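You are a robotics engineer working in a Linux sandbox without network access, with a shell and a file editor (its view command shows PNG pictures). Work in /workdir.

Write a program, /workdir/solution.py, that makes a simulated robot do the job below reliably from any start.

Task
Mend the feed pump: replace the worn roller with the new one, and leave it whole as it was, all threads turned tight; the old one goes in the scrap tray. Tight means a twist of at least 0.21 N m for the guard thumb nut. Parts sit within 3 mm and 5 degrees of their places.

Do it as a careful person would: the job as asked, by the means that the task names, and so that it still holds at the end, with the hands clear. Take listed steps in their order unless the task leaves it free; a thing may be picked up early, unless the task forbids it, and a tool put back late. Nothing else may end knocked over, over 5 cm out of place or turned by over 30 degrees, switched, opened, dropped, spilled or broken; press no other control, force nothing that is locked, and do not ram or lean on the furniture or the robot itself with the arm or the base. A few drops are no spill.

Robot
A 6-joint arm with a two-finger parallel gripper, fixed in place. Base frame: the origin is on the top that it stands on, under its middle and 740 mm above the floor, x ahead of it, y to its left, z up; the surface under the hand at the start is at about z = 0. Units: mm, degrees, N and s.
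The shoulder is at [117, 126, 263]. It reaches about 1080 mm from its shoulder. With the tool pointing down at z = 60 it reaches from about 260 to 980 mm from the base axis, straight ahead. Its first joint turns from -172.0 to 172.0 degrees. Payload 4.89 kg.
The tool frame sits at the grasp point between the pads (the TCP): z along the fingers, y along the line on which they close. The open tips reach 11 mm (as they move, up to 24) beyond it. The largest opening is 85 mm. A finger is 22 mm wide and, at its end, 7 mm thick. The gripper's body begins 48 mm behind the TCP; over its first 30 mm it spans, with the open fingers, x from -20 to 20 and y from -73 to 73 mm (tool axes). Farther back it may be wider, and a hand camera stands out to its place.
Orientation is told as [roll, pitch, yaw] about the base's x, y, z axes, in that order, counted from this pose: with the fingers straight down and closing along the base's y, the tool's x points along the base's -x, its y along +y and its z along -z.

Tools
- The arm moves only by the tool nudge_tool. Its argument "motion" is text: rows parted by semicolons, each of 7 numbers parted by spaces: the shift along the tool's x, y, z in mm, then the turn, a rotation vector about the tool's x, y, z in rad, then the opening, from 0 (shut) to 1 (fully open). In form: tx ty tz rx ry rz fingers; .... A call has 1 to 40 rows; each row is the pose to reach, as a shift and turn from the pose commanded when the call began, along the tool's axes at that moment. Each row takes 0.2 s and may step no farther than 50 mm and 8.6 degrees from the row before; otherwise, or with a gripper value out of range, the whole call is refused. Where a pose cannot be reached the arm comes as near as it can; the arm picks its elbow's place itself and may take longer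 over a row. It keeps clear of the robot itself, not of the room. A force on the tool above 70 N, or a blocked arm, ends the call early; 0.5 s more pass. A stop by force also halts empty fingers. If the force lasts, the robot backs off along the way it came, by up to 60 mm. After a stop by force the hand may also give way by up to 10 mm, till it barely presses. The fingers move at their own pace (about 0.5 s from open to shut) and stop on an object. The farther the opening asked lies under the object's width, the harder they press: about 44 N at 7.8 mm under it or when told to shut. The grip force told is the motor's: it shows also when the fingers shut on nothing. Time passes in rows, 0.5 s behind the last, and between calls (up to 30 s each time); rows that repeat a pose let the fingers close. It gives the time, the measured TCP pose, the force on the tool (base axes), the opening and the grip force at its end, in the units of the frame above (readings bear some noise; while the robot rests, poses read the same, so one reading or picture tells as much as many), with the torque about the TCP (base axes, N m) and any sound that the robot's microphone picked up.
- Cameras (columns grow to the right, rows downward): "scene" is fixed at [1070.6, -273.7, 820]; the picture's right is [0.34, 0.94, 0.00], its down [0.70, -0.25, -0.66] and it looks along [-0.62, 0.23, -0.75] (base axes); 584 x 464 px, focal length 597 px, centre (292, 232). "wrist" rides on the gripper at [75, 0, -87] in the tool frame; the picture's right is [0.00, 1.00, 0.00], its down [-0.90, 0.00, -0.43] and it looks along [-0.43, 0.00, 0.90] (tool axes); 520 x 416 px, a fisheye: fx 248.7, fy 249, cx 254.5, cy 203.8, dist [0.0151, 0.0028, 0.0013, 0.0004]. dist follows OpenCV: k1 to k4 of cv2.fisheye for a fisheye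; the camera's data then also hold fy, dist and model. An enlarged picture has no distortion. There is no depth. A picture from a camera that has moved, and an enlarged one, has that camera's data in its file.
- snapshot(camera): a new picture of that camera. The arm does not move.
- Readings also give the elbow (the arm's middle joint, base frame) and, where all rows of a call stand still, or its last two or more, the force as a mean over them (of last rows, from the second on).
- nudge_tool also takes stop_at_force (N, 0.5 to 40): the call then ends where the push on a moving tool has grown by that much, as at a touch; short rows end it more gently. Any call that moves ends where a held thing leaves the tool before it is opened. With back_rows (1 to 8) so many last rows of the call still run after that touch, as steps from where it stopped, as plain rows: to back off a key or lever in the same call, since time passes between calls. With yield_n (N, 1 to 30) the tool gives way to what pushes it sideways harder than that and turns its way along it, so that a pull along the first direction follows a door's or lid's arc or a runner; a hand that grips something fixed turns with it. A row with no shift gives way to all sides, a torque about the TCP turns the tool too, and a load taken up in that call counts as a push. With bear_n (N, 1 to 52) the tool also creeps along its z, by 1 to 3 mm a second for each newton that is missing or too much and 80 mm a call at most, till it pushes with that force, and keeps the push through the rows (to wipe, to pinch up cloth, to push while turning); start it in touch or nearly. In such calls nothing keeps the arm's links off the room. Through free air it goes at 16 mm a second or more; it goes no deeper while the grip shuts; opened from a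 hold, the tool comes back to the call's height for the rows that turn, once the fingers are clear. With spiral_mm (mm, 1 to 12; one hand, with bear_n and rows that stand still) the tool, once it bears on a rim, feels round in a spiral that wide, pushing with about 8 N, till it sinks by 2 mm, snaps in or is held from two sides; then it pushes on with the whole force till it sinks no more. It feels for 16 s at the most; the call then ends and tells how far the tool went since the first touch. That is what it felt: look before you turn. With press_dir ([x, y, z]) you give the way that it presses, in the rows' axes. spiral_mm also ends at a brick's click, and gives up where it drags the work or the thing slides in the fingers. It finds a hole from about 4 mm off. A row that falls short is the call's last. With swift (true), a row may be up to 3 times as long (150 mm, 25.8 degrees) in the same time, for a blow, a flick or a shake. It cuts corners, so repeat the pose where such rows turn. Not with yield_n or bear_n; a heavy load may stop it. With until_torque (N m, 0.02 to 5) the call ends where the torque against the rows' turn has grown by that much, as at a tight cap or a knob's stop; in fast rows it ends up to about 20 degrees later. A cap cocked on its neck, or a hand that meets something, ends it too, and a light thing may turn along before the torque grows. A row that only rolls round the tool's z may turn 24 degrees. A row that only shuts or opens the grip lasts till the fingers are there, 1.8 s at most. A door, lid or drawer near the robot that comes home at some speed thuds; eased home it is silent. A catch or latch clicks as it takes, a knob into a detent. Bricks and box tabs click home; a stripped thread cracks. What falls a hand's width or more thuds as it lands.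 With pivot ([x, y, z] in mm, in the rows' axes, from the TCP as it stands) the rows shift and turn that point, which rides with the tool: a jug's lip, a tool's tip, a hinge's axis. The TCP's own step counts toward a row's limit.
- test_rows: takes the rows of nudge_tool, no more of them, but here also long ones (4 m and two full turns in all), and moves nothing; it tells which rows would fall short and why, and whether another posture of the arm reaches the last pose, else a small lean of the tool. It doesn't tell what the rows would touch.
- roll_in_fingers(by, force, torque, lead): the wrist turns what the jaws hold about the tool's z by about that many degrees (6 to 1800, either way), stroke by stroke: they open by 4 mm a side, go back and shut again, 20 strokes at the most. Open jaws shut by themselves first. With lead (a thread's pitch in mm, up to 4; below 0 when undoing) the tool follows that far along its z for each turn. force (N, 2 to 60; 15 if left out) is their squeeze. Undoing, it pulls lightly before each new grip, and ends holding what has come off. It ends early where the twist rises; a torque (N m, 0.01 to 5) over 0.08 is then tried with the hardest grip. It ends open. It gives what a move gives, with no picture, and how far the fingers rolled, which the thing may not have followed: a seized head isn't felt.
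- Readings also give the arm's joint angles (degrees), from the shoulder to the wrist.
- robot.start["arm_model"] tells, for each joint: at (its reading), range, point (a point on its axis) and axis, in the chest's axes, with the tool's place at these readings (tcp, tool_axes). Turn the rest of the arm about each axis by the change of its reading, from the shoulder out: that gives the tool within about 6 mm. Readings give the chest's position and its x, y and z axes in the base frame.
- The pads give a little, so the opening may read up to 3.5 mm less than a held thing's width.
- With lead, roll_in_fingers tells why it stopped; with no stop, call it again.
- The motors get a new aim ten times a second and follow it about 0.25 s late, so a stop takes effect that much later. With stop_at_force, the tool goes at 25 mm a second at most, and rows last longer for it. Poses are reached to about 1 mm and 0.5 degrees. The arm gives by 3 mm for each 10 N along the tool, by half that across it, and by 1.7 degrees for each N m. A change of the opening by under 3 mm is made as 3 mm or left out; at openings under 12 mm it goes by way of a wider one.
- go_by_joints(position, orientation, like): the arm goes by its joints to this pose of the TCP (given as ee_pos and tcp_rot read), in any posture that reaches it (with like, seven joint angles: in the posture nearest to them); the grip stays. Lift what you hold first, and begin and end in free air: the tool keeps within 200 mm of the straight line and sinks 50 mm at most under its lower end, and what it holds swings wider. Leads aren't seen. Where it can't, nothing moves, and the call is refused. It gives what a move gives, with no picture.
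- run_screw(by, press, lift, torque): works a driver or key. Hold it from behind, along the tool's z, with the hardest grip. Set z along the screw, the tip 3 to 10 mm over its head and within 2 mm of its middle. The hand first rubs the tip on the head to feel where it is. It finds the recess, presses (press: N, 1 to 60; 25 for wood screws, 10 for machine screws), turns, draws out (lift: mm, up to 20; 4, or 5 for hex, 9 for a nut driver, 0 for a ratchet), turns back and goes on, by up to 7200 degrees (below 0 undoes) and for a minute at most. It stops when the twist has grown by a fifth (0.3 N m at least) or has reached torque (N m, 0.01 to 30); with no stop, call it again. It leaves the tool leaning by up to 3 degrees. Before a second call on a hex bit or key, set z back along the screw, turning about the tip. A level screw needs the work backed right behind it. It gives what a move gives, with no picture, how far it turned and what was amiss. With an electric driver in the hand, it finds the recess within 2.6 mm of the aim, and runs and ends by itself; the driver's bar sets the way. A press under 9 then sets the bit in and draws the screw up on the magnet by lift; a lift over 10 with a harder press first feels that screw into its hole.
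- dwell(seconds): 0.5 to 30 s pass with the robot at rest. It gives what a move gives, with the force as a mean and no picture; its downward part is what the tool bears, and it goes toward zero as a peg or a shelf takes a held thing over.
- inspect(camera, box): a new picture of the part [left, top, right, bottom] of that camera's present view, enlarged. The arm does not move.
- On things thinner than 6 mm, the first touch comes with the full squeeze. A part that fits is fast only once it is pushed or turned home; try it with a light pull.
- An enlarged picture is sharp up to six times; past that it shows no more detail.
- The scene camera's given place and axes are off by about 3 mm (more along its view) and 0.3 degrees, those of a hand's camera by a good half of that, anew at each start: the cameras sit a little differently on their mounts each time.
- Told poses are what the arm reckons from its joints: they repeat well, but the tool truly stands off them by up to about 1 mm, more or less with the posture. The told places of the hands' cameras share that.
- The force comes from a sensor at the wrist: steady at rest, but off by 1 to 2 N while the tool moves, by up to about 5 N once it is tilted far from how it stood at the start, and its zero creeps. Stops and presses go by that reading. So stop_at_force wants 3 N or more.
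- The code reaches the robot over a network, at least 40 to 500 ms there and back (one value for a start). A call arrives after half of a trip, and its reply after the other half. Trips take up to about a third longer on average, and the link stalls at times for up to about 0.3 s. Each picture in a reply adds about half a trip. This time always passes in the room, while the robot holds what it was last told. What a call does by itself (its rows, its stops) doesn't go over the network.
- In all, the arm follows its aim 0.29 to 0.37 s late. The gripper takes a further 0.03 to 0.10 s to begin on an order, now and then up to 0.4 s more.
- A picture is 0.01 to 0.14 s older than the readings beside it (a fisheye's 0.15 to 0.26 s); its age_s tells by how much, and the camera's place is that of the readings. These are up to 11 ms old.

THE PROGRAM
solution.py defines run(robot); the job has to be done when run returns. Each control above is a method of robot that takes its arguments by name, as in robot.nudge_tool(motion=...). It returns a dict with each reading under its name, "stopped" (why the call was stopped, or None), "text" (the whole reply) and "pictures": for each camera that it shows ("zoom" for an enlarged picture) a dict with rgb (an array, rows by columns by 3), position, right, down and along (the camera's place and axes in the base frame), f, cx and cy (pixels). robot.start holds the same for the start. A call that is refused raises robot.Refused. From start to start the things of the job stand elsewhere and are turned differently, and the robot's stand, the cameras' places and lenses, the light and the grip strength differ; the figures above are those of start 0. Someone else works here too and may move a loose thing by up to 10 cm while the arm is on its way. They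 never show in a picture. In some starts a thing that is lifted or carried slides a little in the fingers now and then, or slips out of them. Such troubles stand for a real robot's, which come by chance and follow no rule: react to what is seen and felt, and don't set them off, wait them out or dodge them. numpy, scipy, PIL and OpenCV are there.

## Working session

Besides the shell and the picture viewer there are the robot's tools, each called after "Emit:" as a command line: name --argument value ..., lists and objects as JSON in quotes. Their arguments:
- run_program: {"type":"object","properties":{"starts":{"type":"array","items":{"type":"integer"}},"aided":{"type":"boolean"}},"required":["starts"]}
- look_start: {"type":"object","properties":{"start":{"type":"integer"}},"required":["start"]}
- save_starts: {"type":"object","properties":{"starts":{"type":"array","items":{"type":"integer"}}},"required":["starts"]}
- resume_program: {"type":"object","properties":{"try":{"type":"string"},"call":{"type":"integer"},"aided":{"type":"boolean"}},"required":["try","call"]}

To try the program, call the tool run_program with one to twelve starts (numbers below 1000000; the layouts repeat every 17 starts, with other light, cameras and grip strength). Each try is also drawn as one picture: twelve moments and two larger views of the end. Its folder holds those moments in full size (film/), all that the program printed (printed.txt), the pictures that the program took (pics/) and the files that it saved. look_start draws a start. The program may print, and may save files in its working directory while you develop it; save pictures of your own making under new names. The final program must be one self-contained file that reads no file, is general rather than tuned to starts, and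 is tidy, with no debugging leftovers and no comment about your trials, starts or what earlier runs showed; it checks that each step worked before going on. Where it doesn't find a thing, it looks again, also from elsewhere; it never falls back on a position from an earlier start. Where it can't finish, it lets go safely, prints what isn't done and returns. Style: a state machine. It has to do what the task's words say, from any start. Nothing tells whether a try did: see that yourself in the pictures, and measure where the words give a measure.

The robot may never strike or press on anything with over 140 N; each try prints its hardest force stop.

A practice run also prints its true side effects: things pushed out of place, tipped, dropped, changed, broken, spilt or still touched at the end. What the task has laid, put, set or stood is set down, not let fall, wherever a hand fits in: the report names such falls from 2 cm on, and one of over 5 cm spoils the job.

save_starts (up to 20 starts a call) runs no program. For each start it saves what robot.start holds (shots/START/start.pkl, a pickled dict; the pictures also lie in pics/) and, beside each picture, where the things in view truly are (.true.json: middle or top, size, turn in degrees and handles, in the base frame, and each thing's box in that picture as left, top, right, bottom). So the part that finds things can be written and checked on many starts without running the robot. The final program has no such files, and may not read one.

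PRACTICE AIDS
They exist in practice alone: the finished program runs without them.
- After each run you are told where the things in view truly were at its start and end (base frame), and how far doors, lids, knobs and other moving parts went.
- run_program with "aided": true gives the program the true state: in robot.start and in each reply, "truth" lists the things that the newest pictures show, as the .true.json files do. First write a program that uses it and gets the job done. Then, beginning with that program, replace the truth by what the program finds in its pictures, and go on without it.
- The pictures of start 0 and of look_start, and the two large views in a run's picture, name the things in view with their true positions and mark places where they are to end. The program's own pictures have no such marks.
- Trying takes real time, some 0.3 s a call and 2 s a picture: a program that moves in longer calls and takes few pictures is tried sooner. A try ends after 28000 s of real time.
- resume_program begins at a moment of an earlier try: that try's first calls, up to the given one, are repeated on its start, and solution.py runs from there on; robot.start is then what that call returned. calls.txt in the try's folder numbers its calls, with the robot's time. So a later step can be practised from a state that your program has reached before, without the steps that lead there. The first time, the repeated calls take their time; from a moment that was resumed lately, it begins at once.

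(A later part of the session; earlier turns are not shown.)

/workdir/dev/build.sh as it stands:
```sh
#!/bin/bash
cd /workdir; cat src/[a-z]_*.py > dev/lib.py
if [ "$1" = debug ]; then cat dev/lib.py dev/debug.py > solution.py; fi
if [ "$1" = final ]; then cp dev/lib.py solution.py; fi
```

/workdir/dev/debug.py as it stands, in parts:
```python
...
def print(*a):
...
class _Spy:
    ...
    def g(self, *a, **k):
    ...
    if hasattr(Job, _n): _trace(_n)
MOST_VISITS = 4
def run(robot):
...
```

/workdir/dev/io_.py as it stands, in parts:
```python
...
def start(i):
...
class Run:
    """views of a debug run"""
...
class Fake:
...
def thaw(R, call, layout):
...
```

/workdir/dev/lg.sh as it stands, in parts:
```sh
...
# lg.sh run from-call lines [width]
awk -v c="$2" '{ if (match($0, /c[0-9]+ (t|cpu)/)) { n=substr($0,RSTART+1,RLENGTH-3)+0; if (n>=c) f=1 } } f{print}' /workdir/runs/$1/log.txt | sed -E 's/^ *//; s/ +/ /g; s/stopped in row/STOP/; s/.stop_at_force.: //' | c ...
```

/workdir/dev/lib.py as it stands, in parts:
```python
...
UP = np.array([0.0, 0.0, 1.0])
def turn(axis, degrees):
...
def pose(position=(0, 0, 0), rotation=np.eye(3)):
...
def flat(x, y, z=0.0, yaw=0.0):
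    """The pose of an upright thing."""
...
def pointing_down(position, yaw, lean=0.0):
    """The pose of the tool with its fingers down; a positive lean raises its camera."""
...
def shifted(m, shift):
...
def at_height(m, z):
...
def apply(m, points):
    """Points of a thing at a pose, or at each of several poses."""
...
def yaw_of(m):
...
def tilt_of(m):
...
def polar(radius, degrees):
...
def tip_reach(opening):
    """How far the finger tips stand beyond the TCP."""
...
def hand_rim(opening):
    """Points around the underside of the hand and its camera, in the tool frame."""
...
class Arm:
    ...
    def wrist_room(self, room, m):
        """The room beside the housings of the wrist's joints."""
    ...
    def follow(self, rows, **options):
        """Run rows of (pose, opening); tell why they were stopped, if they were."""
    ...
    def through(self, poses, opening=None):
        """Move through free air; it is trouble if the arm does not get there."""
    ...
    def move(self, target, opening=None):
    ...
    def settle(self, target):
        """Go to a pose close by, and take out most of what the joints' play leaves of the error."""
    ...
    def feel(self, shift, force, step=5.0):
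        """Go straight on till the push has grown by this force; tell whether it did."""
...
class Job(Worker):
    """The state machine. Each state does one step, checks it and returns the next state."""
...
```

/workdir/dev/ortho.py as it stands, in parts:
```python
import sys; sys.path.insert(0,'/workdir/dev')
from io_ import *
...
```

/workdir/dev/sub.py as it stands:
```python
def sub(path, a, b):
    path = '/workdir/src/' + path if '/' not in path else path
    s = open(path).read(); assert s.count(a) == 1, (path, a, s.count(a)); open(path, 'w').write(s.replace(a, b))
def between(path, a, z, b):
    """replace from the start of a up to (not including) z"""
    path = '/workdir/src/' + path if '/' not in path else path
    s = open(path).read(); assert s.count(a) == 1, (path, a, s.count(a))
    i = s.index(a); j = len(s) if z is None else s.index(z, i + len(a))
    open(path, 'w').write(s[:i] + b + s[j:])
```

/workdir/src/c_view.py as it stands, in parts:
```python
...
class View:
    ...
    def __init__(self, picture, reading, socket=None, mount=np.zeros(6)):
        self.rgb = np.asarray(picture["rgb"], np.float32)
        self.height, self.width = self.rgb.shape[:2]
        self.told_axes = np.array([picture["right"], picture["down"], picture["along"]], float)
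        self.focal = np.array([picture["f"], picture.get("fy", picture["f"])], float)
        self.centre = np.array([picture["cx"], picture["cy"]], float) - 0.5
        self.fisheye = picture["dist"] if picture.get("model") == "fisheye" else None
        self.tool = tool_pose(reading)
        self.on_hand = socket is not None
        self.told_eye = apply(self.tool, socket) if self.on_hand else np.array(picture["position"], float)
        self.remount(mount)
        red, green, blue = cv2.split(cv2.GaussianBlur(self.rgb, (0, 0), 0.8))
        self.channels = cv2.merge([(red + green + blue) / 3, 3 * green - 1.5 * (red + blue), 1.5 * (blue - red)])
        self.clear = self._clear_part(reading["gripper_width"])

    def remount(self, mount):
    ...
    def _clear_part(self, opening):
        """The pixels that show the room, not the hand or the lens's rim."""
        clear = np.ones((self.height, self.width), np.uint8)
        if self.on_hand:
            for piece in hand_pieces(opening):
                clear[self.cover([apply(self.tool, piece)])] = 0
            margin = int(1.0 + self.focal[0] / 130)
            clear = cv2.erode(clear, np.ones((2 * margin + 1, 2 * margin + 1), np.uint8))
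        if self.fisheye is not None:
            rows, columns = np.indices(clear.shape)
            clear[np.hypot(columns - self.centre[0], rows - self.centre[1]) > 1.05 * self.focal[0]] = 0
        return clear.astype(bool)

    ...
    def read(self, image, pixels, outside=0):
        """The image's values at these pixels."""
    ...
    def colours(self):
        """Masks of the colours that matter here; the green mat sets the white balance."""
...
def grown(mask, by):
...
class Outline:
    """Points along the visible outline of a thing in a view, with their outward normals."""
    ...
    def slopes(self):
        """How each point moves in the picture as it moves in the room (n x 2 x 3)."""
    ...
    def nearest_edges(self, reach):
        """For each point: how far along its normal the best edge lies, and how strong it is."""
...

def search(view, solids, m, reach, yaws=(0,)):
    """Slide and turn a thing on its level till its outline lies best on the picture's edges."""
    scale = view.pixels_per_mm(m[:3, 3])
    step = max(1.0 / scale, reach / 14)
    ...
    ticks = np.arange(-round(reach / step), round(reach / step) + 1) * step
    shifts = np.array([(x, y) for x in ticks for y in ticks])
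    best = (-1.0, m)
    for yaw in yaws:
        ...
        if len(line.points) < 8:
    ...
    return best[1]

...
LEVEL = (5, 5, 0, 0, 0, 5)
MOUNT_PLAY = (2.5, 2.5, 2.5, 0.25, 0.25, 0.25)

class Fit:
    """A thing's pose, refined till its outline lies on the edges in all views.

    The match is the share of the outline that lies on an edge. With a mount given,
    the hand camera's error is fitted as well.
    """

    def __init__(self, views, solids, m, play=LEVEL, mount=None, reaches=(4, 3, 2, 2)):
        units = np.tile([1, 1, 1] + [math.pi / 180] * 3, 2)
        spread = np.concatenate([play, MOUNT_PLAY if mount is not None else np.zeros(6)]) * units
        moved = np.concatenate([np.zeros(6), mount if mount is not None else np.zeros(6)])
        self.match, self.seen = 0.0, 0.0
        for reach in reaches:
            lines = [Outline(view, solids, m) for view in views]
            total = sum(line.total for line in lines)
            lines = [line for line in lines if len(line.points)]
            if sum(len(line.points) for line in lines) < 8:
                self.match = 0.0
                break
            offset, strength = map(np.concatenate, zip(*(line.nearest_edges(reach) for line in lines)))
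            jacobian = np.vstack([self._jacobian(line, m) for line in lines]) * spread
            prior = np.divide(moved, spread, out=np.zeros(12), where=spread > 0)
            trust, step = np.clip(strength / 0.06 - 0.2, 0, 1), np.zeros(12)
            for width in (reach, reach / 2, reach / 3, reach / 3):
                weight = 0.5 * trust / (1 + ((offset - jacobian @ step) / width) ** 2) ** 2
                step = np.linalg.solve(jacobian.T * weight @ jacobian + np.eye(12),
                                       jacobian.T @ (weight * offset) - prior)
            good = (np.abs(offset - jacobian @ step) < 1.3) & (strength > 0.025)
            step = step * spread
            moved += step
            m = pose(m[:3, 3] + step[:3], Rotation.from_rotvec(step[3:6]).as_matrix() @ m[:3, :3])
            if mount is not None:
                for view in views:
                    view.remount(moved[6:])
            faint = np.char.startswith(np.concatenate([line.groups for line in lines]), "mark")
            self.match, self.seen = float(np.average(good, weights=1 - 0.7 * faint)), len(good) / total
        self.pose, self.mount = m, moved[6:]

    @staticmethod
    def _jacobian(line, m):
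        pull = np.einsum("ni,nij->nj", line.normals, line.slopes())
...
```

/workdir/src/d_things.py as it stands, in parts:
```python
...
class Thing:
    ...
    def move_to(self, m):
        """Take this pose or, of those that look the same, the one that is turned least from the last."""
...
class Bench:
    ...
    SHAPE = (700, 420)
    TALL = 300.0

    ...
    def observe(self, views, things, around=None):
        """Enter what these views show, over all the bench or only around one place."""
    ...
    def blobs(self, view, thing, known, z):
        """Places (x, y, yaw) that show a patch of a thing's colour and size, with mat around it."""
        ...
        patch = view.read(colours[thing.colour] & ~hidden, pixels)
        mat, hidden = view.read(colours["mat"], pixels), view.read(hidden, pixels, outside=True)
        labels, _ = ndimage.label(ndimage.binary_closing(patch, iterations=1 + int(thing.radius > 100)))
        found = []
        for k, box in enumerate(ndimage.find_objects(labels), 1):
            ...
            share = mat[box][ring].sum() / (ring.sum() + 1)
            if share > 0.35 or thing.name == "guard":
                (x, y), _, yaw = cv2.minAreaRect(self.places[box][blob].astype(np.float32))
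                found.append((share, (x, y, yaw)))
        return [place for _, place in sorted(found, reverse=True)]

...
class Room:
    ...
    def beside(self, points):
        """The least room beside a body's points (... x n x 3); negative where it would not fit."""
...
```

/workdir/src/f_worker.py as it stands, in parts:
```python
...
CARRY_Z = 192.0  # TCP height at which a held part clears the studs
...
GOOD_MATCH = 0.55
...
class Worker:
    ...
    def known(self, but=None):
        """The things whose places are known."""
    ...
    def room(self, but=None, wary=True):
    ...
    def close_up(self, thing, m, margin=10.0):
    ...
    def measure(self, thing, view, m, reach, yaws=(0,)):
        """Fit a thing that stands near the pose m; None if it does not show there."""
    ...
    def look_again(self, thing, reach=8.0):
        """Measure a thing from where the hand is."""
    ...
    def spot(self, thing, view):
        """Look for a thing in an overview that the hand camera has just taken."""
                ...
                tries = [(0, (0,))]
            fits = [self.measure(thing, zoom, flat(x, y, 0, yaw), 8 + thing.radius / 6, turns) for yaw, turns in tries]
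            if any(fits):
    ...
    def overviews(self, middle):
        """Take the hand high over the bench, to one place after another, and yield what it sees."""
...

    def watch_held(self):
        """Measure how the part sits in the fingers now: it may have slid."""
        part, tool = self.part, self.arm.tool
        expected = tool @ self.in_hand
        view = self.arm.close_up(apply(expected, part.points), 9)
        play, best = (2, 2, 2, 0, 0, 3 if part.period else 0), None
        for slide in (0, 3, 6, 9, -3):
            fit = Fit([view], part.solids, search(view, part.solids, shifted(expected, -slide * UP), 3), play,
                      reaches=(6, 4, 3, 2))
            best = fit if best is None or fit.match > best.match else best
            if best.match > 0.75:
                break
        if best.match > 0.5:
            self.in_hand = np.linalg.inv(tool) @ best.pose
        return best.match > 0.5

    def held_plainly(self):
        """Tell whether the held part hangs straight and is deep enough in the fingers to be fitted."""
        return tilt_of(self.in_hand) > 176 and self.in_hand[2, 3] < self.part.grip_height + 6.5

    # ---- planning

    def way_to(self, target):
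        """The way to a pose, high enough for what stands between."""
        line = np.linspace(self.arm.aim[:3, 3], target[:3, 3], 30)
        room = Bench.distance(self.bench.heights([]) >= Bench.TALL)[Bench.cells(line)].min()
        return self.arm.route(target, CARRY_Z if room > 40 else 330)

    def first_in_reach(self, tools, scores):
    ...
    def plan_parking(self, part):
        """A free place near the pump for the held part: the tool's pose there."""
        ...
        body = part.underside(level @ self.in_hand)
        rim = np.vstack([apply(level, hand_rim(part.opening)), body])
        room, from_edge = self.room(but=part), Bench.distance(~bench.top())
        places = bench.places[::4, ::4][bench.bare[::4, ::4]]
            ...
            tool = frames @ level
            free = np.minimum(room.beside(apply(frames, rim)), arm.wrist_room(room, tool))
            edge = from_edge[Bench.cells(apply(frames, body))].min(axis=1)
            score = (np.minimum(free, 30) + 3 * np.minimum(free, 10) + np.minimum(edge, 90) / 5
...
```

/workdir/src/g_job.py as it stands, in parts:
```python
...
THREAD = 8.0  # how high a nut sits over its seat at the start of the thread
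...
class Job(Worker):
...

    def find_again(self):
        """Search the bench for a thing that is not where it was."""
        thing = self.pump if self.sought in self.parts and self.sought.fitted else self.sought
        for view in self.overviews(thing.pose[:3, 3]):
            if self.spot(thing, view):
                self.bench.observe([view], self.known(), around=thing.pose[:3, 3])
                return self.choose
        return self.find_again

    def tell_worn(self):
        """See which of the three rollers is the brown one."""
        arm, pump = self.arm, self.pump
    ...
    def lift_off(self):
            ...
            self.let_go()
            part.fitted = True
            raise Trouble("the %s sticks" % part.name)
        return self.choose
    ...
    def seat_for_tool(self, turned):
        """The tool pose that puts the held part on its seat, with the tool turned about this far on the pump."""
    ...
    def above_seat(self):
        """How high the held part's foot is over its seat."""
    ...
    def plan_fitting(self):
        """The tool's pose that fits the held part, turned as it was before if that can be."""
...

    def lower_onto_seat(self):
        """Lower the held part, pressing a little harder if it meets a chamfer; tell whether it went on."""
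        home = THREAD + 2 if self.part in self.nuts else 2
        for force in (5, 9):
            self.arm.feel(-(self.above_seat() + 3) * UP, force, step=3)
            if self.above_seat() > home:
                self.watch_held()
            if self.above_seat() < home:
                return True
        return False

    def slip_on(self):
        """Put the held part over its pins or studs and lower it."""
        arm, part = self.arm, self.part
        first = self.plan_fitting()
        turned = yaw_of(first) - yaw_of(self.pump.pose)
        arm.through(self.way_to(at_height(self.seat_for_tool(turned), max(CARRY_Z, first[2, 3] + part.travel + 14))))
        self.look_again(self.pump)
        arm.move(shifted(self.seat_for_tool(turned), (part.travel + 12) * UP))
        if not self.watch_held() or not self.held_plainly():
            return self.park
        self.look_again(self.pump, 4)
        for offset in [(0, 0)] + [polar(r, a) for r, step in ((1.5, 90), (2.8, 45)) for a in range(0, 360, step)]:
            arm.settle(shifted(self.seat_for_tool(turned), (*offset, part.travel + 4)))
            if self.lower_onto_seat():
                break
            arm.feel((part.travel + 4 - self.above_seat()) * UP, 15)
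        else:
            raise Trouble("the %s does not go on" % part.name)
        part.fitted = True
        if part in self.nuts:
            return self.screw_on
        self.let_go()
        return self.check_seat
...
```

View /tmp/m.png

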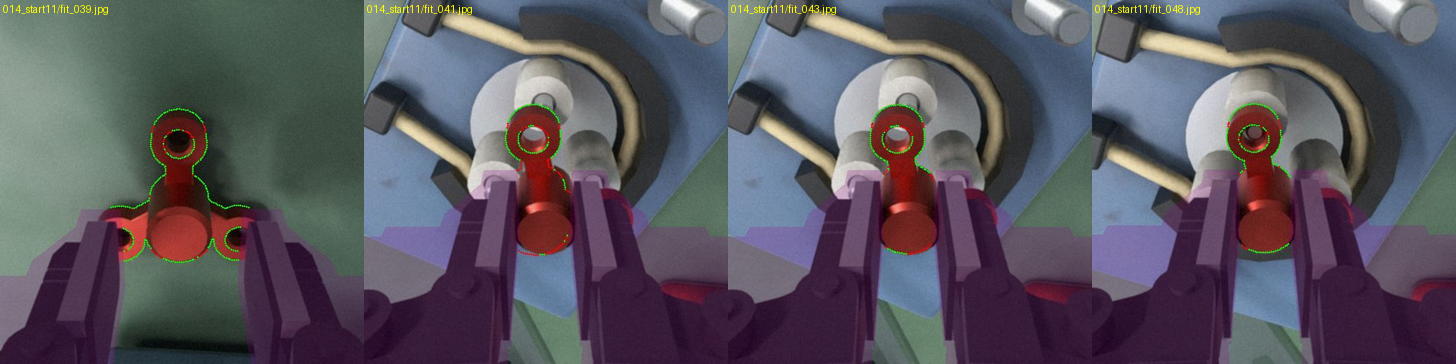

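```bash
cd /workdir/dev; python - <<'E'
from sub import *
between('c_view.py','class Fit:',None,'''class Fit:
    """A thing's pose, refined till its outline lies on the edges in all views.

    The play is counted in the axes of a frame and about its origin. The match is the share
    of the outline that lies on an edge. With a mount given, the hand camera's error is fitted too.
    """

    def __init__(self, views, solids, m, play=LEVEL, frame=None, mount=None, reaches=(4, 3, 2, 2)):
        frame = pose(m[:3, 3]) if frame is None else frame
        units = np.tile([1, 1, 1] + [math.pi / 180] * 3, 2)
        spread = np.concatenate([play, MOUNT_PLAY if mount is not None else np.zeros(6)]) * units
        moved = np.concatenate([np.zeros(6), mount if mount is not None else np.zeros(6)])
        self.match, self.seen = 0.0, 0.0
        for reach in reaches:
            lines = [Outline(view, solids, m) for view in views]
            total = sum(line.total for line in lines)
            lines = [line for line in lines if len(line.points)]
            if sum(len(line.points) for line in lines) < 8:
                self.match = 0.0
                break
            offset, strength = map(np.concatenate, zip(*(line.nearest_edges(reach) for line in lines)))
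            jacobian = np.vstack([self._jacobian(line, frame) for line in lines]) * spread
            prior = np.divide(moved, spread, out=np.zeros(12), where=spread > 0)
            trust, step = np.clip(strength / 0.06 - 0.2, 0, 1), np.zeros(12)
            for width in (reach, reach / 2, reach / 3, reach / 3):
                weight = 0.5 * trust / (1 + ((offset - jacobian @ step) / width) ** 2) ** 2
                step = np.linalg.solve(jacobian.T * weight @ jacobian + np.eye(12),
                                       jacobian.T @ (weight * offset) - prior)
            good = (np.abs(offset - jacobian @ step) < 1.3) & (strength > 0.025)
            faint = np.char.startswith(np.concatenate([line.groups for line in lines]), "mark")
            self.match, self.seen = float(np.average(good, weights=1 - 0.7 * faint)), len(good) / total
            step = step * spread
            moved += step
            m = frame @ pose(step[:3], Rotation.from_rotvec(step[3:6]).as_matrix()) @ np.linalg.inv(frame) @ m
            frame = frame @ pose(step[:3])
            if mount is not None:
                for view in views:
                    view.remount(moved[6:])
        self.pose, self.mount = m, moved[6:]

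    @staticmethod
    def _jacobian(line, frame):
        pull = np.einsum("ni,nij->nj", line.normals, line.slopes())
        view, axes = line.view, frame[:3, :3]
        return np.hstack([pull @ axes, np.cross(line.points - frame[:3, 3], pull) @ axes, -pull @ view.axes.T,
                          -np.cross(line.points - view.eye, pull) @ view.axes.T])


''')
between('f_worker.py','    def watch_held(self):','    def held_plainly','''    def watch_held(self):
        """Measure how the part sits in the fingers now; tell whether it shows there."""
        tool = self.arm.tool
        fit = self.fit_held(self.arm.close_up(apply(tool @ self.in_hand, self.part.points), 9))
        if fit.match > GOOD_MATCH:
            self.in_hand = np.linalg.inv(tool) @ fit.pose
        return fit.match > GOOD_MATCH

    def fit_held(self, view):
        """The held part's best fit. It may have slid, turned or tipped, but it stays between the pads."""
        part, pads = self.part, view.tool @ pose((0, 0, tip_reach(self.part.width) - 6))
        play = np.array([2, 0.2, 2, 0, 0, 3 if part.period else 0])
        turns = range(-15, 16, 3) if part is self.spider else (0,)

        def fit_from(slide, tip, play):
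            m = pads @ pose((0, 0, slide), turn("y", tip)) @ np.linalg.inv(pads) @ view.tool @ self.in_hand
            m = search(view, part.solids, m, 4, turns, along=pads[:2, 0])
            return Fit([view], part.solids, m, play, pads, reaches=(6, 4, 3, 2, 2))

        straight = max((fit_from(slide, 0, play) for slide in (0, 4, 8, -4)), key=lambda fit: fit.match)
        if straight.match > 0.93:
            return straight
        play[4] = 4
        tipped = max((fit_from(slide, tip, play) for slide in (0, 4) for tip in (0, -8, 8, -16, 16)),
                     key=lambda fit: fit.match)
        return tipped if tipped.match > straight.match + 0.06 else straight

''')
sub('c_view.py','''def search(view, solids, m, reach, yaws=(0,)):
    """Slide and turn a thing on its level till its outline lies best on the picture's edges."""''','''def search(view, solids, m, reach, yaws=(0,), along=None):
    """Slide a thing on its level, or only along a line, and turn it till its outline lies best on edges."""''')
sub('c_view.py','''    shifts = np.array([(x, y) for x in ticks for y in ticks])
''','''    shifts = np.array([(x, y) for x in ticks for y in ticks]) if along is None else np.outer(ticks, along)
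''')
E
cd ..; dev/build.sh; cat > /tmp/t2.py <<'E'
import sys,time; sys.path.insert(0,'/workdir/dev')
from io_ import *
rng=np.random.default_rng(0)
job=L.Job(Fake(start(0))); by={p.name:p for p in job.parts}
import re
for d in sys.argv[1:]:
    R=Run('/workdir/runs/'+d)
    pics=[]
    for l in open(R.d+'/log.txt'):
        m=re.match(r' *fit#\d+ (\w+) pic(\d+) match (\S+) seen (\S+)',l)
        if m and m[1] not in('body','tray') and int(m[2]) not in pics and R.meta[int(m[2])][6] is not None: pics.append(int(m[2]))
    for n in pics[:14]:
        v=R.view(n); job.part=by[v.state[1]]; job.in_hand=v.in_hand
        t=time.time(); f=job.fit_held(v); dt=time.time()-t
        base=np.linalg.inv(v.tool)@f.pose
        def diff(a,b):
            e=a@np.linalg.inv(b); c=np.array([0,0,15.]); return np.r_[L.apply(e,c)-c,np.degrees(Rot.from_matrix(e[:3,:3]).as_rotvec())].round(1)
        out='%s %d %-12s m%.2f %.1fs d%s'%(d[-3:],n,v.state[1],f.match,dt,diff(base,v.in_hand))
        for k in range(2):
            c=L.pose((0,0,15)); tip=rng.choice([-10,-5,5,10])*k
            e=c@L.pose((rng.uniform(-3,3),0,rng.uniform(-6,0)),L.turn('y',tip)@L.turn('z',rng.uniform(-10,10)*(job.part is job.spider)))@np.linalg.inv(c)
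            job.in_hand=e@base; g=job.fit_held(v)
            out+=' | %d m%.2f %s'%(tip,g.match,diff(np.linalg.inv(v.tool)@g.pose,base)[[0,2,4,5]])
        print(re.sub(' +',' ',out))
E
python /tmp/t2.py 014_start11 014_start8 014_start4
```

```text
t11 35 thumb nut 1 m0.92 0.2s d[ 0.2 -0. -0.5 0. -0. 0. ] | 0 m0.93 [ 0.1 -0.2 -0. 0. ] | 5 m0.92 [ 0. -0.1 0.1 0. ]
t11 59 thumb nut 2 m0.96 0.1s d[-0.8 -0.2 -0.3 0. 0. 0. ] | 0 m0.96 [ 0.1 -0.1 0. 0. ] | 5 m0.91 [ 1.3 -2.2 5. 0. ]
t11 77 guard m0.99 0.0s d[-0.5 0. 0.1 -0. -0. 0.1] | 0 m0.99 [-0. 0. 0. -0.] | 5 m1.00 [ 0.1 -0.2 -0.4 0. ]
t11 95 spider m0.92 0.9s d[-0. 0. 0.3 0. 0. 0.5] | 0 m0.93 [-0.1 0.2 -0. -0.1] | -10 m0.93 [-0. 0.1 -0.3 -0.3]
t11 117 worn roller m0.94 0.0s d[-0.1 0.1 -0. -0. -0. 0. ] | 0 m0.94 [ 0. -0.1 -0. 0. ] | 5 m0.87 [-3. 2.7 5. 0. ]
t11 136 new roller m0.88 0.1s d[ 0.1 0.1 -0.5 0. -0. 0. ] | 0 m0.87 [ 0. -0.1 0. 0. ] | -5 m0.91 [-1. 1. 1.5 -0. ]
t11 156 spider m0.93 0.2s d[-0.1 -0. 0.2 -0. 0. -8.6] | 0 m0.93 [ 0.1 -0.1 0. 0. ] | 5 m0.93 [ 0.2 -0.3 0.1 -0.1]
t11 160 spider m0.92 0.9s d[ 0.2 0.4 -0.6 0. -0. -0.5] | 0 m0.89 [ 0.1 -0.3 -0. -0.3] | 10 m0.90 [ 0.3 -0.4 -0.7 -0.6]
t11 162 spider m0.90 0.9s d[ 0.2 -0.2 0.1 -0.1 -2.2 -0. ] | 0 m0.89 [ 0. -0. 0. 0.1] | -5 m0.90 [ 0.1 -0.2 -0. 0.1]
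t11 166 spider m0.90 0.9s d[-0.1 0.2 -0.1 -0. -0. -0.5] | 0 m0.90 [-0. 0.1 0. -0.3] | 5 m0.93 [ 0.5 -0.4 -1.7 -0.7]
t11 168 spider m0.89 0.9s d[ 0. -0. 0.1 -0. -0. -0.4] | 0 m0.89 [-0.1 0.2 -0. 0.2] | 5 m0.92 [ 0.1 -0. -0.7 0.1]
t11 172 spider m0.88 0.9s d[-0.2 0. 0.4 0. 0. -0.1] | 0 m0.88 [-0.1 0.1 -0. 0.1] | 10 m0.93 [ 0.5 -0.3 -1.9 -0.3]
t11 174 spider m0.89 0.8s d[ 0.6 -0.1 -0.2 -0.1 -3.3 -1. ] | 0 m0.89 [-0. 0.1 -0. 0.2] | -5 m0.92 [-0.1 0. 0.8 0.3]
t11 178 spider m0.82 0.8s d[ 0.2 0.1 -0.3 0. 0. 0. ] | 0 m0.89 [ 0.3 0.1 -2.1 -0.4] | 10 m0.87 [ 0.4 -0.1 -2.2 -0.3]
rt8 37 thumb nut 1 m0.97 0.0s d[-0.8 -0.1 0.2 -0. 0. 0. ] | 0 m0.97 [ 0.1 -0.1 0. 0. ] | 10 m0.97 [ 0.1 -0.2 0.6 0. ]
rt8 61 thumb nut 2 m0.94 0.0s d[-0.3 -0.2 0.1 -0. -0. 0. ] | 0 m0.94 [ 0. -0. -0. 0.] | 5 m0.90 [ 1.2 -2. 5. 0. ]
rt8 79 guard m1.00 0.0s d[ 0. 0.1 0.2 -0. -0. -0.1] | 0 m1.00 [-0. -0. -0. -0.] | 5 m1.00 [ 0.1 -0.2 -0.4 -0. ]
rt8 97 spider m0.95 0.2s d[-0.3 -0.1 0.8 0. 0. 0.3] | 0 m0.95 [ 0.1 -0.1 0. 0.1] | -10 m0.94 [ 0.2 -0.3 -0.2 0.1]
rt8 119 worn roller m0.94 0.0s d[-0.8 0.1 0.7 0. -0. -0. ] | 0 m0.94 [ 0. -0. -0. -0.] | 10 m0.96 [-0.8 0.7 1. 0. ]
rt8 147 new roller m0.89 0.1s d[-0.2 0.1 -1.5 -0. -0. -0. ] | 0 m0.88 [-0.1 0.2 -0. -0. ] | 5 m0.94 [-0.8 0.8 1.2 -0. ]
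rt8 167 spider m0.95 0.2s d[-0.8 0. 0.8 -0. -0. -0.1] | 0 m0.95 [-0. 0. 0. -0.] | 5 m0.94 [ 0.3 -0.3 -0.9 -0. ]
rt8 187 guard m0.99 0.0s d[ 0.2 0.1 0.4 -0. 0. -0.1] | 0 m0.99 [-0. 0.1 0. -0. ] | 10 m1.00 [ 0.1 -0.2 -0.3 -0. ]
rt8 221 thumb nut 1 m0.97 0.0s d[-0.8 -0.2 0.5 -0. -0. -0. ] | 0 m0.98 [-0. 0. -0. -0.] | -5 m0.92 [-0.6 1.5 -5. -0. ]
rt8 257 thumb nut 2 m0.96 0.0s d[-1.2 -0.2 0.7 -0. -0. -0. ] | 0 m0.96 [ 0.1 -0.1 -0. -0. ] | -5 m0.92 [-0.9 1.8 -5. -0. ]
rt8 261 thumb nut 2 m0.94 0.0s d[-0.1 0.1 -0. -0. -0. -0. ] | 0 m0.95 [ 0.1 -0.1 -0. -0. ] | 10 m0.96 [ 0.4 -0.6 0.8 -0. ]
rt8 263 thumb nut 2 m0.94 0.0s d[-0.1 -0. 0.1 -0. -0. -0. ] | 0 m0.94 [ 0.1 -0.1 -0. -0. ] | 10 m0.95 [ 0.2 -0.3 0.5 -0. ]
rt8 267 thumb nut 2 m0.95 0.1s d[-0. -0. 0.2 -0. -0. -0. ] | 0 m0.95 [ 0. -0.1 -0. -0. ] | -10 m0.96 [ 0.3 -0.5 0.8 -0. ]
rt8 269 thumb nut 2 m0.96 0.0s d[-0.2 -0. -0.1 -0. -0. -0. ] | 0 m0.96 [ 0.1 -0.1 -0. -0. ] | 5 m0.96 [ 0.2 -0.3 0.4 -0. ]
rt4 35 thumb nut 1 m0.97 0.1s d[-0.7 -0.2 -0.4 -0. -0. 0. ] | 0 m0.97 [ 0. -0. -0. 0.] | -10 m0.97 [ 0.1 -0.2 0.2 -0. ]
rt4 59 thumb nut 2 m0.98 0.0s d[ 0.1 -0.2 -0.2 -0. -0. -0. ] | 0 m0.98 [-0. 0. -0. -0.] | -10 m0.99 [ 0.2 -0.3 0.6 -0. ]
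rt4 77 guard m1.00 0.0s d[ 0.1 -0.1 0.3 -0. -0. 0.1] | 0 m1.00 [ 0. -0. -0. 0.] | -10 m1.00 [ 0.1 -0.2 -0.4 0. ]
rt4 95 spider m0.94 0.2s d[-0.5 -0.2 0.8 0. -0. -0.1] | 0 m0.95 [ 0.1 -0.1 -0. 0.3] | -5 m0.94 [ 0.2 -0.3 -0.3 -0. ]
rt4 117 worn roller m0.95 0.0s d[ 0.4 -0.2 0.7 -0. -0. 0. ] | 0 m0.94 [ 0.2 -0.3 -0. 0. ] | 10 m0.92 [-5.4 5.1 10. 0. ]
rt4 135 new roller m0.95 0.0s d[-0.1 -0.1 -0. -0. -0. 0. ] | 0 m0.96 [-0.6 0.7 -0. 0. ] | -5 m0.96 [-2.4 0.3 -8.4 -0. ]
rt4 153 new roller m0.92 0.1s d[-0.1 -0.3 0. -0. 0. 0. ] | 0 m0.91 [ 0.1 -0.1 0. 0. ] | -5 m0.92 [-0.9 1. 1.4 0. ]
rt4 173 spider m0.94 0.2s d[-0.5 -0.2 0.8 0. -0. -0.2] | 0 m0.94 [-0. -0. 0. 0.] | 5 m0.93 [ 0.1 -0.3 0.8 -0.1]
rt4 193 guard m0.99 0.0s d[ 0.4 -0.1 -0.2 0. -0. 0. ] | 0 m0.99 [ 0. 0. -0. 0.] | 10 m0.99 [-0. -0. 0. 0.]
rt4 212 thumb nut 1 m0.96 0.1s d[-0.4 -0.2 0.1 0. -0. 0. ] | 0 m0.96 [-0.1 0.1 -0. 0. ] | 10 m0.96 [ 0.2 -0.3 0.9 0. ]
rt4 247 thumb nut 2 m0.98 0.0s d[-0.3 -0.4 0.2 0. -0. 0. ] | 0 m0.98 [-0. 0. -0. 0.] | 5 m0.98 [-0. 0.1 -0.3 0. ]
```

```bash
cd /workdir/dev; python - <<'E'
from sub import *
sub('c_view.py','''            good = (np.abs(offset - jacobian @ step) < 1.3) & (strength > 0.025)
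            faint = np.char.startswith(np.concatenate([line.groups for line in lines]), "mark")
            self.match, self.seen = float(np.average(good, weights=1 - 0.7 * faint)), len(good) / total
''','''            good = (strength > 0.025) / (1 + ((offset - jacobian @ step) / 1.3) ** 4)
            faint = np.char.startswith(np.concatenate([line.groups for line in lines]), "mark")
            self.match, self.seen = float(np.average(good, weights=1 - 0.7 * faint)), len(good) / total
''')
between('f_worker.py','        straight = max((fit_from','    def held_plainly','''        straight = best_of(fit_from(slide, 0, play) for slide in (0, 4, 8, -4))
        tipped = best_of(fit_from(slide, tip, play + (0, 0, 0, 0, 5, 0))
                         for slide in (0, 4) for tip in (0, -8, 8, -16, 16))
        differs = abs(tilt_of(view.tool @ np.linalg.inv(tipped.pose) @ straight.pose @ DOWN4) - 0) if False else 0
        differs = tilt_of(np.linalg.inv(straight.pose) @ tipped.pose) > 3
        return tipped if differs and tipped.match > straight.match + 0.02 else straight

''')
sub('f_worker.py','''        differs = abs(tilt_of(view.tool @ np.linalg.inv(tipped.pose) @ straight.pose @ DOWN4) - 0) if False else 0
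''','')
s=open('/workdir/src/c_view.py').read().rstrip('\n')+'''


def best_of(fits):
    return max(filter(None, fits), key=lambda fit: fit.match, default=None)


'''
open('/workdir/src/c_view.py','w').write(s)
E
cd ..; dev/build.sh; python /tmp/t2.py 014_start4 014_start6 014_start7 013_start0| awk '{print}' | cut -c1-130 | grep -v "guard"
```

```text
rt4 35 thumb nut 1 m0.96 0.2s d[-0.6 -0.2 -0.5 -0. -0. 0. ] | 0 m0.96 [-0. 0.1 -0. 0. ] | 5 m0.97 [-0.2 0.3 -0.3 0. ]
rt4 59 thumb nut 2 m0.98 0.2s d[ 0.2 -0.2 -0.3 -0. -0. -0. ] | 0 m0.98 [-0.1 0.1 -0. -0. ] | 5 m0.98 [ 0. -0.1 0.4 -0. ]
rt4 95 spider m0.93 0.8s d[-0.5 -0.2 0.8 0. -0. -0.1] | 0 m0.93 [ 0.1 -0.1 -0. 0.2] | -10 m0.93 [ 0.3 -0.3 -0.7 0.2]
rt4 117 worn roller m0.94 0.1s d[ 0.4 -0.2 0.7 -0. -0. 0. ] | 0 m0.94 [ 0.1 -0.1 -0. 0. ] | 5 m0.96 [-0.8 0.9 1.3 0. ]
rt4 135 new roller m0.95 0.1s d[ 0.2 -0.1 -0.3 -0. -0. 0. ] | 0 m0.95 [-0.2 0.2 -0. 0. ] | -5 m0.95 [-0.6 0.8 0.4 -0. ]
rt4 153 new roller m0.91 0.1s d[-0.1 -0.3 0. -0. 0. 0. ] | 0 m0.91 [-0. 0. 0. 0.] | 5 m0.92 [-0.9 1. 1.3 0. ]
rt4 173 spider m0.93 0.8s d[-0.5 -0.2 0.8 0. -0. -0.2] | 0 m0.93 [ 0.1 -0.1 -0. 0.2] | 10 m0.93 [ 0.2 -0.3 -0.1 0. ]
rt4 212 thumb nut 1 m0.95 0.2s d[-0.4 -0.2 0.1 0. -0. 0. ] | 0 m0.95 [-0.1 0.2 -0. 0. ] | 5 m0.96 [ 0.1 -0.3 0.9 0. ]
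rt4 247 thumb nut 2 m0.97 0.2s d[-0.2 -0.4 0.1 0. -0. 0. ] | 0 m0.98 [-0. 0. -0. 0.] | 5 m0.97 [ 0.1 -0.1 0.5 0. ]
rt6 36 thumb nut 1 m0.93 0.2s d[-0.4 0.1 -0.5 0. 0. 0. ] | 0 m0.93 [-0. 0. 0. 0.] | 10 m0.93 [-0. 0. 0. 0.]
rt6 60 thumb nut 2 m0.90 0.2s d[-0.1 0.1 -0.6 0. 0. -0. ] | 0 m0.90 [ 0.1 -0.1 0. 0. ] | -5 m0.90 [-0.1 0.1 -0.3 -0. ]
rt6 96 spider m0.92 0.7s d[-0.1 0. 0.9 0. 0. 0.2] | 0 m0.92 [ 0.1 -0.2 -0. -0.1] | 10 m0.92 [ 0.1 -0.2 -0. -0.1]
rt6 118 worn roller m0.90 0.1s d[-0.3 0.1 0.6 -0. -0. -0. ] | 0 m0.90 [-0. 0. -0. -0.] | 5 m0.92 [-1. 1. 1.3 -0. ]
rt6 136 new roller m0.90 0.1s d[-0.1 0.1 0.1 -0. 0. -0. ] | 0 m0.90 [-0.1 0.2 0. -0. ] | 5 m0.92 [-0.5 0.4 0.7 -0. ]
rt6 156 spider m0.94 0.7s d[-0.3 0.1 0.5 0. 0. 0.1] | 0 m0.94 [ 0.1 -0.1 -0. -0. ] | -10 m0.93 [ 0.1 -0.2 -0.1 -0.1]
rt6 195 thumb nut 1 m0.93 0.1s d[-0.6 0.2 0.4 -0. -0. 0. ] | 0 m0.93 [ 0.1 -0.1 0. 0. ] | 5 m0.93 [ 0.1 -0.1 0. 0. ]
rt6 231 thumb nut 2 m0.94 0.1s d[-0.4 -0. 0.3 -0. -0. 0. ] | 0 m0.94 [ 0. -0. -0. 0.] | 5 m0.95 [ 0.3 -0.5 1.2 0. ]
rt7 35 thumb nut 1 m0.97 0.1s d[ 0.6 -0. -2.6 0. -0. 0. ] | 0 m0.97 [-0. 0. -0. -0.] | 10 m0.97 [ 0.2 -0.3 0.5 0. ]
rt7 59 thumb nut 2 m0.96 0.1s d[-0.6 -0.1 -0.6 0. 0. -0. ] | 0 m0.96 [-0.1 0.1 0. -0. ] | -5 m0.96 [-0. 0. 0.1 -0. ]
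rt7 96 spider m0.90 0.7s d[-0.4 -0.1 0.3 -0. 0. -0.1] | 0 m0.90 [ 0. -0. -0.1 0.2] | 10 m0.89 [ 0.3 -0.4 -0.8 0.2]
rt7 118 worn roller m0.84 0.1s d[ 0.1 -0. 0.4 -0. 0. 0. ] | 0 m0.84 [-0. 0. 0. 0.] | 10 m0.84 [-0.7 0.9 1.1 -0. ]
rt7 136 new roller m0.89 0.1s d[ 0.4 0. -0.4 0. 0. 0. ] | 0 m0.89 [-0.1 0.1 0. -0. ] | -10 m0.91 [-1.3 1.4 1.6 -0. ]
rt7 156 spider m0.95 0.7s d[-0.4 -0.1 0.3 0. 0. -0.1] | 0 m0.95 [-0.1 0.2 -0. 0.1] | 5 m0.95 [ 0. -0. -0.3 0.2]
rt7 160 spider m0.94 0.7s d[-0.2 0. 0.4 0. -0. -0. ] | 0 m0.94 [ 0.2 -0.4 -0. 0.1] | -10 m0.94 [ 0.3 -0.4 -0.3 -0. ]
rt7 197 thumb nut 1 m0.91 0.1s d[-0.3 -0.1 0.2 -0. -0. 0. ] | 0 m0.90 [-0.1 0.1 -0. 0. ] | -10 m0.91 [ 0.1 -0.1 0.5 0. ]
rt7 233 thumb nut 2 m0.93 0.1s d[-0.6 -0.1 0.4 0. 0. 0. ] | 0 m0.93 [ 0.1 -0.1 0. 0. ] | -5 m0.94 [ 0.2 -0.4 1.1 0. ]
rt7 237 thumb nut 2 m0.96 0.1s d[ 0.2 -0.1 -0.2 -0. -3.5 0. ] | 0 m0.96 [ 0.1 -0.1 -0. 0. ] | 10 m0.96 [-0. 0. -0.1 0. ]
rt0 36 thumb nut 1 m0.96 0.1s d[-0.3 -0.1 0.1 -0. 0. -0. ] | 0 m0.96 [-0.1 0.1 0. -0. ] | -5 m0.96 [ 0. -0.1 0.3 -0. ]
rt0 60 thumb nut 2 m0.95 0.1s d[-0.5 -0.2 0. 0. 0. -0. ] | 0 m0.95 [-0.1 0.1 0. -0. ] | -5 m0.95 [-0.2 0.4 -0.7 -0. ]
rt0 96 spider m0.91 0.7s d[-0.3 -0.2 1.1 0. 0. -0.2] | 0 m0.92 [ 0.1 -0.2 0. 0.3] | 10 m0.91 [ 0.4 -0.6 -0.8 0.2]
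rt0 117 worn roller m0.85 0.1s d[ 0. -0.2 0.7 -0. -0. -0. ] | 0 m0.85 [-0. 0. -0. -0.] | 10 m0.91 [-0.9 0.9 1.3 -0. ]
rt0 168 new roller m0.96 0.1s d[-0.3 -0.3 0.6 0. -0. 0. ] | 0 m0.96 [-0.1 0.1 -0. -0. ] | 5 m0.97 [-0.6 0.8 0.3 0. ]
rt0 186 new roller m0.83 0.1s d[-0.4 -0.2 -0.1 0. -0. 0. ] | 0 m0.84 [-0. 0. -0. 0.] | 5 m0.85 [-1.1 1.1 1.4 0. ]
rt0 206 spider m0.95 0.8s d[-0.6 -0. 0.9 0. -0. -0.2] | 0 m0.95 [-0. 0. -0. 0.1] | 5 m0.95 [ 0.3 -0.3 -1. 0.1]
rt0 210 spider m0.95 0.9s d[-0. -0.1 0.2 -0. -0. -0.1] | 0 m0.95 [ 0. -0. 0. 0.] | 10 m0.96 [ 0.3 -0.3 -1.1 0.1]
rt0 214 spider m0.95 0.8s d[ 0. 0. 0.2 -0. 0. 0.2] | 0 m0.95 [ 0. -0.1 -0. 0.2] | -5 m0.96 [ 0.3 -0.3 -1.1 -0. ]
rt0 253 thumb nut 1 m0.96 0.2s d[-0.7 -0.3 -4.3 -0. 0. -0. ] | 0 m0.96 [-0.1 0.1 0. -0. ] | 10 m0.96 [-0. 0. 0. -0.]
rt0 257 thumb nut 1 m0.94 0.2s d[-0.1 0. -2.1 -0. 0. -0. ] | 0 m0.94 [ 0. -0. 0. -0.] | -10 m0.95 [ 0.7 -0.8 1.3 -0. ]
rt0 261 thumb nut 1 m0.95 0.2s d[ 0. -0. -0. -0. 0. -0.] | 0 m0.95 [-0.1 0.2 0. -0. ] | 10 m0.95 [ 0.4 -0.4 0.8 -0. ]
```

```bash
cd /workdir/dev; python - <<'E'
from sub import *
sub('d_things.py','TALL = 300.0','TALL = 275.0')
# blobs: rank by how sharply they stand out
sub('d_things.py','''        mat, hidden = view.read(colours["mat"], pixels), view.read(hidden, pixels, outside=True)
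''','''        mat, hidden = view.read(colours["mat"], pixels), view.read(hidden, pixels, outside=True)
        shades = view.read(view.channels, pixels)
''')
sub('d_things.py','''            if share > 0.35 or thing.name == "guard":
                (x, y), _, yaw = cv2.minAreaRect(self.places[box][blob].astype(np.float32))
                found.append((share, (x, y, yaw)))
''','''            if ring.any() and (share > 0.35 or thing.name == "guard"):
                inside, outside = np.median(shades[box][blob], axis=0), np.median(shades[box][ring], axis=0)
                contrast = np.linalg.norm(inside - outside) / (inside[0] + outside[0] + 25)
                (x, y), _, yaw = cv2.minAreaRect(self.places[box][blob].astype(np.float32))
                found.append(((share + 0.3) * contrast * ring.sum() / (grown(filled, 7) & ~grown(filled, 2)).sum(),
                              (x, y, yaw)))
''')
sub('c_view.py','margin = int(1.0 + self.focal[0] / 130)','margin = int(1.0 + self.focal[0] / (130 if self.calibrated else 35))')
sub('c_view.py','''        self.remount(mount)
''','''        self.calibrated = np.any(mount)
        self.remount(mount)
''')
between('f_worker.py','            fits = [self.measure(thing, zoom','        return False','''            fit = best_of(self.measure(thing, zoom, flat(x, y, 0, yaw), 8 + thing.radius / 6, turns)
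                          for yaw, turns in tries)
            if fit and fit.match > GOOD_MATCH + 0.07 and fit.seen > 0.7:
                thing.move_to(fit.pose)
                return True
''')
sub('f_worker.py','''            free = np.minimum(room.beside(apply(frames, rim)), arm.wrist_room(room, tool))
''','''            free = np.min([room.beside(apply(frames, rim)), arm.wrist_room(room, tool),
                           arm.wrist_room(room, frames @ plain)], axis=0)
''')
sub('f_worker.py','''        rim = np.vstack([apply(level, hand_rim(part.opening)), body])
''','''        plain = pointing_down((*body[:, :2].mean(axis=0), part.grip_height), 0)
        rim = np.vstack([apply(level, hand_rim(part.opening)), apply(plain, hand_rim(part.opening)), body])
''')
between('g_job.py','    def find_again(self):','    def tell_worn','''    def find_again(self):
        """Search for a thing that is not where it was: near there first, then all over the bench."""
        thing = self.pump if self.sought in self.parts and self.sought.fitted else self.sought
        for middle in (thing.pose[:3, 3], self.pump.pose[:3, 3]):
            for view in self.overviews(middle):
                if self.spot(thing, view):
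                    self.bench.observe([view], self.known(), around=thing.pose[:3, 3])
                    return self.choose
        return self.find_again

''')
between('g_job.py','    def lower_onto_seat(self):','        part.fitted = True\n        if part in self.nuts','''    def lower_onto_seat(self):
        """Lower the held part and ease it past its chamfers; tell whether it went on."""
        arm, part = self.arm, self.part
        home = THREAD + 2 if part in self.nuts else 2
        for twist, force in ((0, 5), (1.3, 6), (-2.6, 6)) if part.period else ((0, 5), (0, 9)):
            if twist:
                arm.follow([(arm.aim @ flat(0, 0, 0, twist), 0)])
            arm.feel(-(self.above_seat() + 3) * UP, force, step=3)
            if self.above_seat() > home:
                self.watch_held()
            if self.above_seat() < home:
                return True
        return False

    def slip_on(self):
        """Put the held part over its pins or studs and lower it; if it won't go, take it anew."""
        arm, part = self.arm, self.part
        first = self.plan_fitting()
        turned = yaw_of(first) - yaw_of(self.pump.pose)
        arm.through(self.way_to(at_height(self.seat_for_tool(turned), max(CARRY_Z, first[2, 3] + part.travel + 14))))
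        self.look_again(self.pump)
        arm.move(shifted(self.seat_for_tool(turned), (part.travel + 14) * UP))
        for offset in [(0, 0)] * 2 + [polar(1.6, a) for a in (0, 180, 90, 270)]:
            if not self.watch_held() or not self.held_plainly():
                return self.park
            self.look_again(self.pump, 4)
            arm.settle(shifted(self.seat_for_tool(turned), (*offset, part.travel + 4)))
            if self.lower_onto_seat():
                break
            arm.feel((part.travel + 5 - self.above_seat()) * UP, 15)
        else:
            return self.park
''')
sub('/workdir/dev/debug.py',"MOST_VISITS = 4","MOST_VISITS = 5")
E
cd ..; dev/build.sh debug; cat > /tmp/t3.py <<'E'
import sys; sys.path.insert(0,'/workdir/dev')
from io_ import *
# blob ranking on recorded survey overviews
import glob
for d in sorted(glob.glob('/workdir/runs/014_*')):
    R=Run(d); lay=int(d.split('start')[1]); job=thaw(R,sorted(R.dbg['saves'])[2],lay)
    out=[]
    for n in sorted(R.meta):
        p=R.meta[n][0]
        if R.meta[n][5] and R.meta[n][5][0]=='survey' and p.get('model')=='fisheye':
            v=R.view(n); t=[np.array(t['centre'][:2]) for t in v.truth if t['name']=='roller' and t['centre'][2]<20]
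            bl=job.bench.blobs(v,job.new,[job.pump,job.tray],18)
            out.append('%d/%d'%(next((k for k,b in enumerate(bl) if t and np.linalg.norm(np.array(b[:2])-t[0])<15),-1),len(bl)))
    print(d[-7:],out)
R=Run('/workdir/runs/014_start10'); b=thaw(R,130,10); print(b.plan_parking(b.new).round(1))
E
python /tmp/t3.py
```

```text
start10 ['0/3', '0/2', '-1/1']
start11 ['0/4', '0/2', '-1/1']
_start2 ['0/3', '0/3', '-1/0']
_start4 ['0/3', '0/2', '-1/0']
_start6 ['-1/3', '0/2', '-1/0']
_start7 ['0/3', '0/3', '-1/0']
_start8 ['-1/4', '0/2', '-1/0']
_start9 ['-1/2', '0/3', '-1/0']
[[-5.000e-01 -9.000e-01  1.000e-01  3.406e+02]
 [-8.000e-01  5.000e-01  2.000e-01 -5.366e+02]
 [-2.000e-01  0.000e+00 -1.000e+00  2.800e+01]
 [ 0.000e+00  0.000e+00  0.000e+00  1.000e+00]]
```

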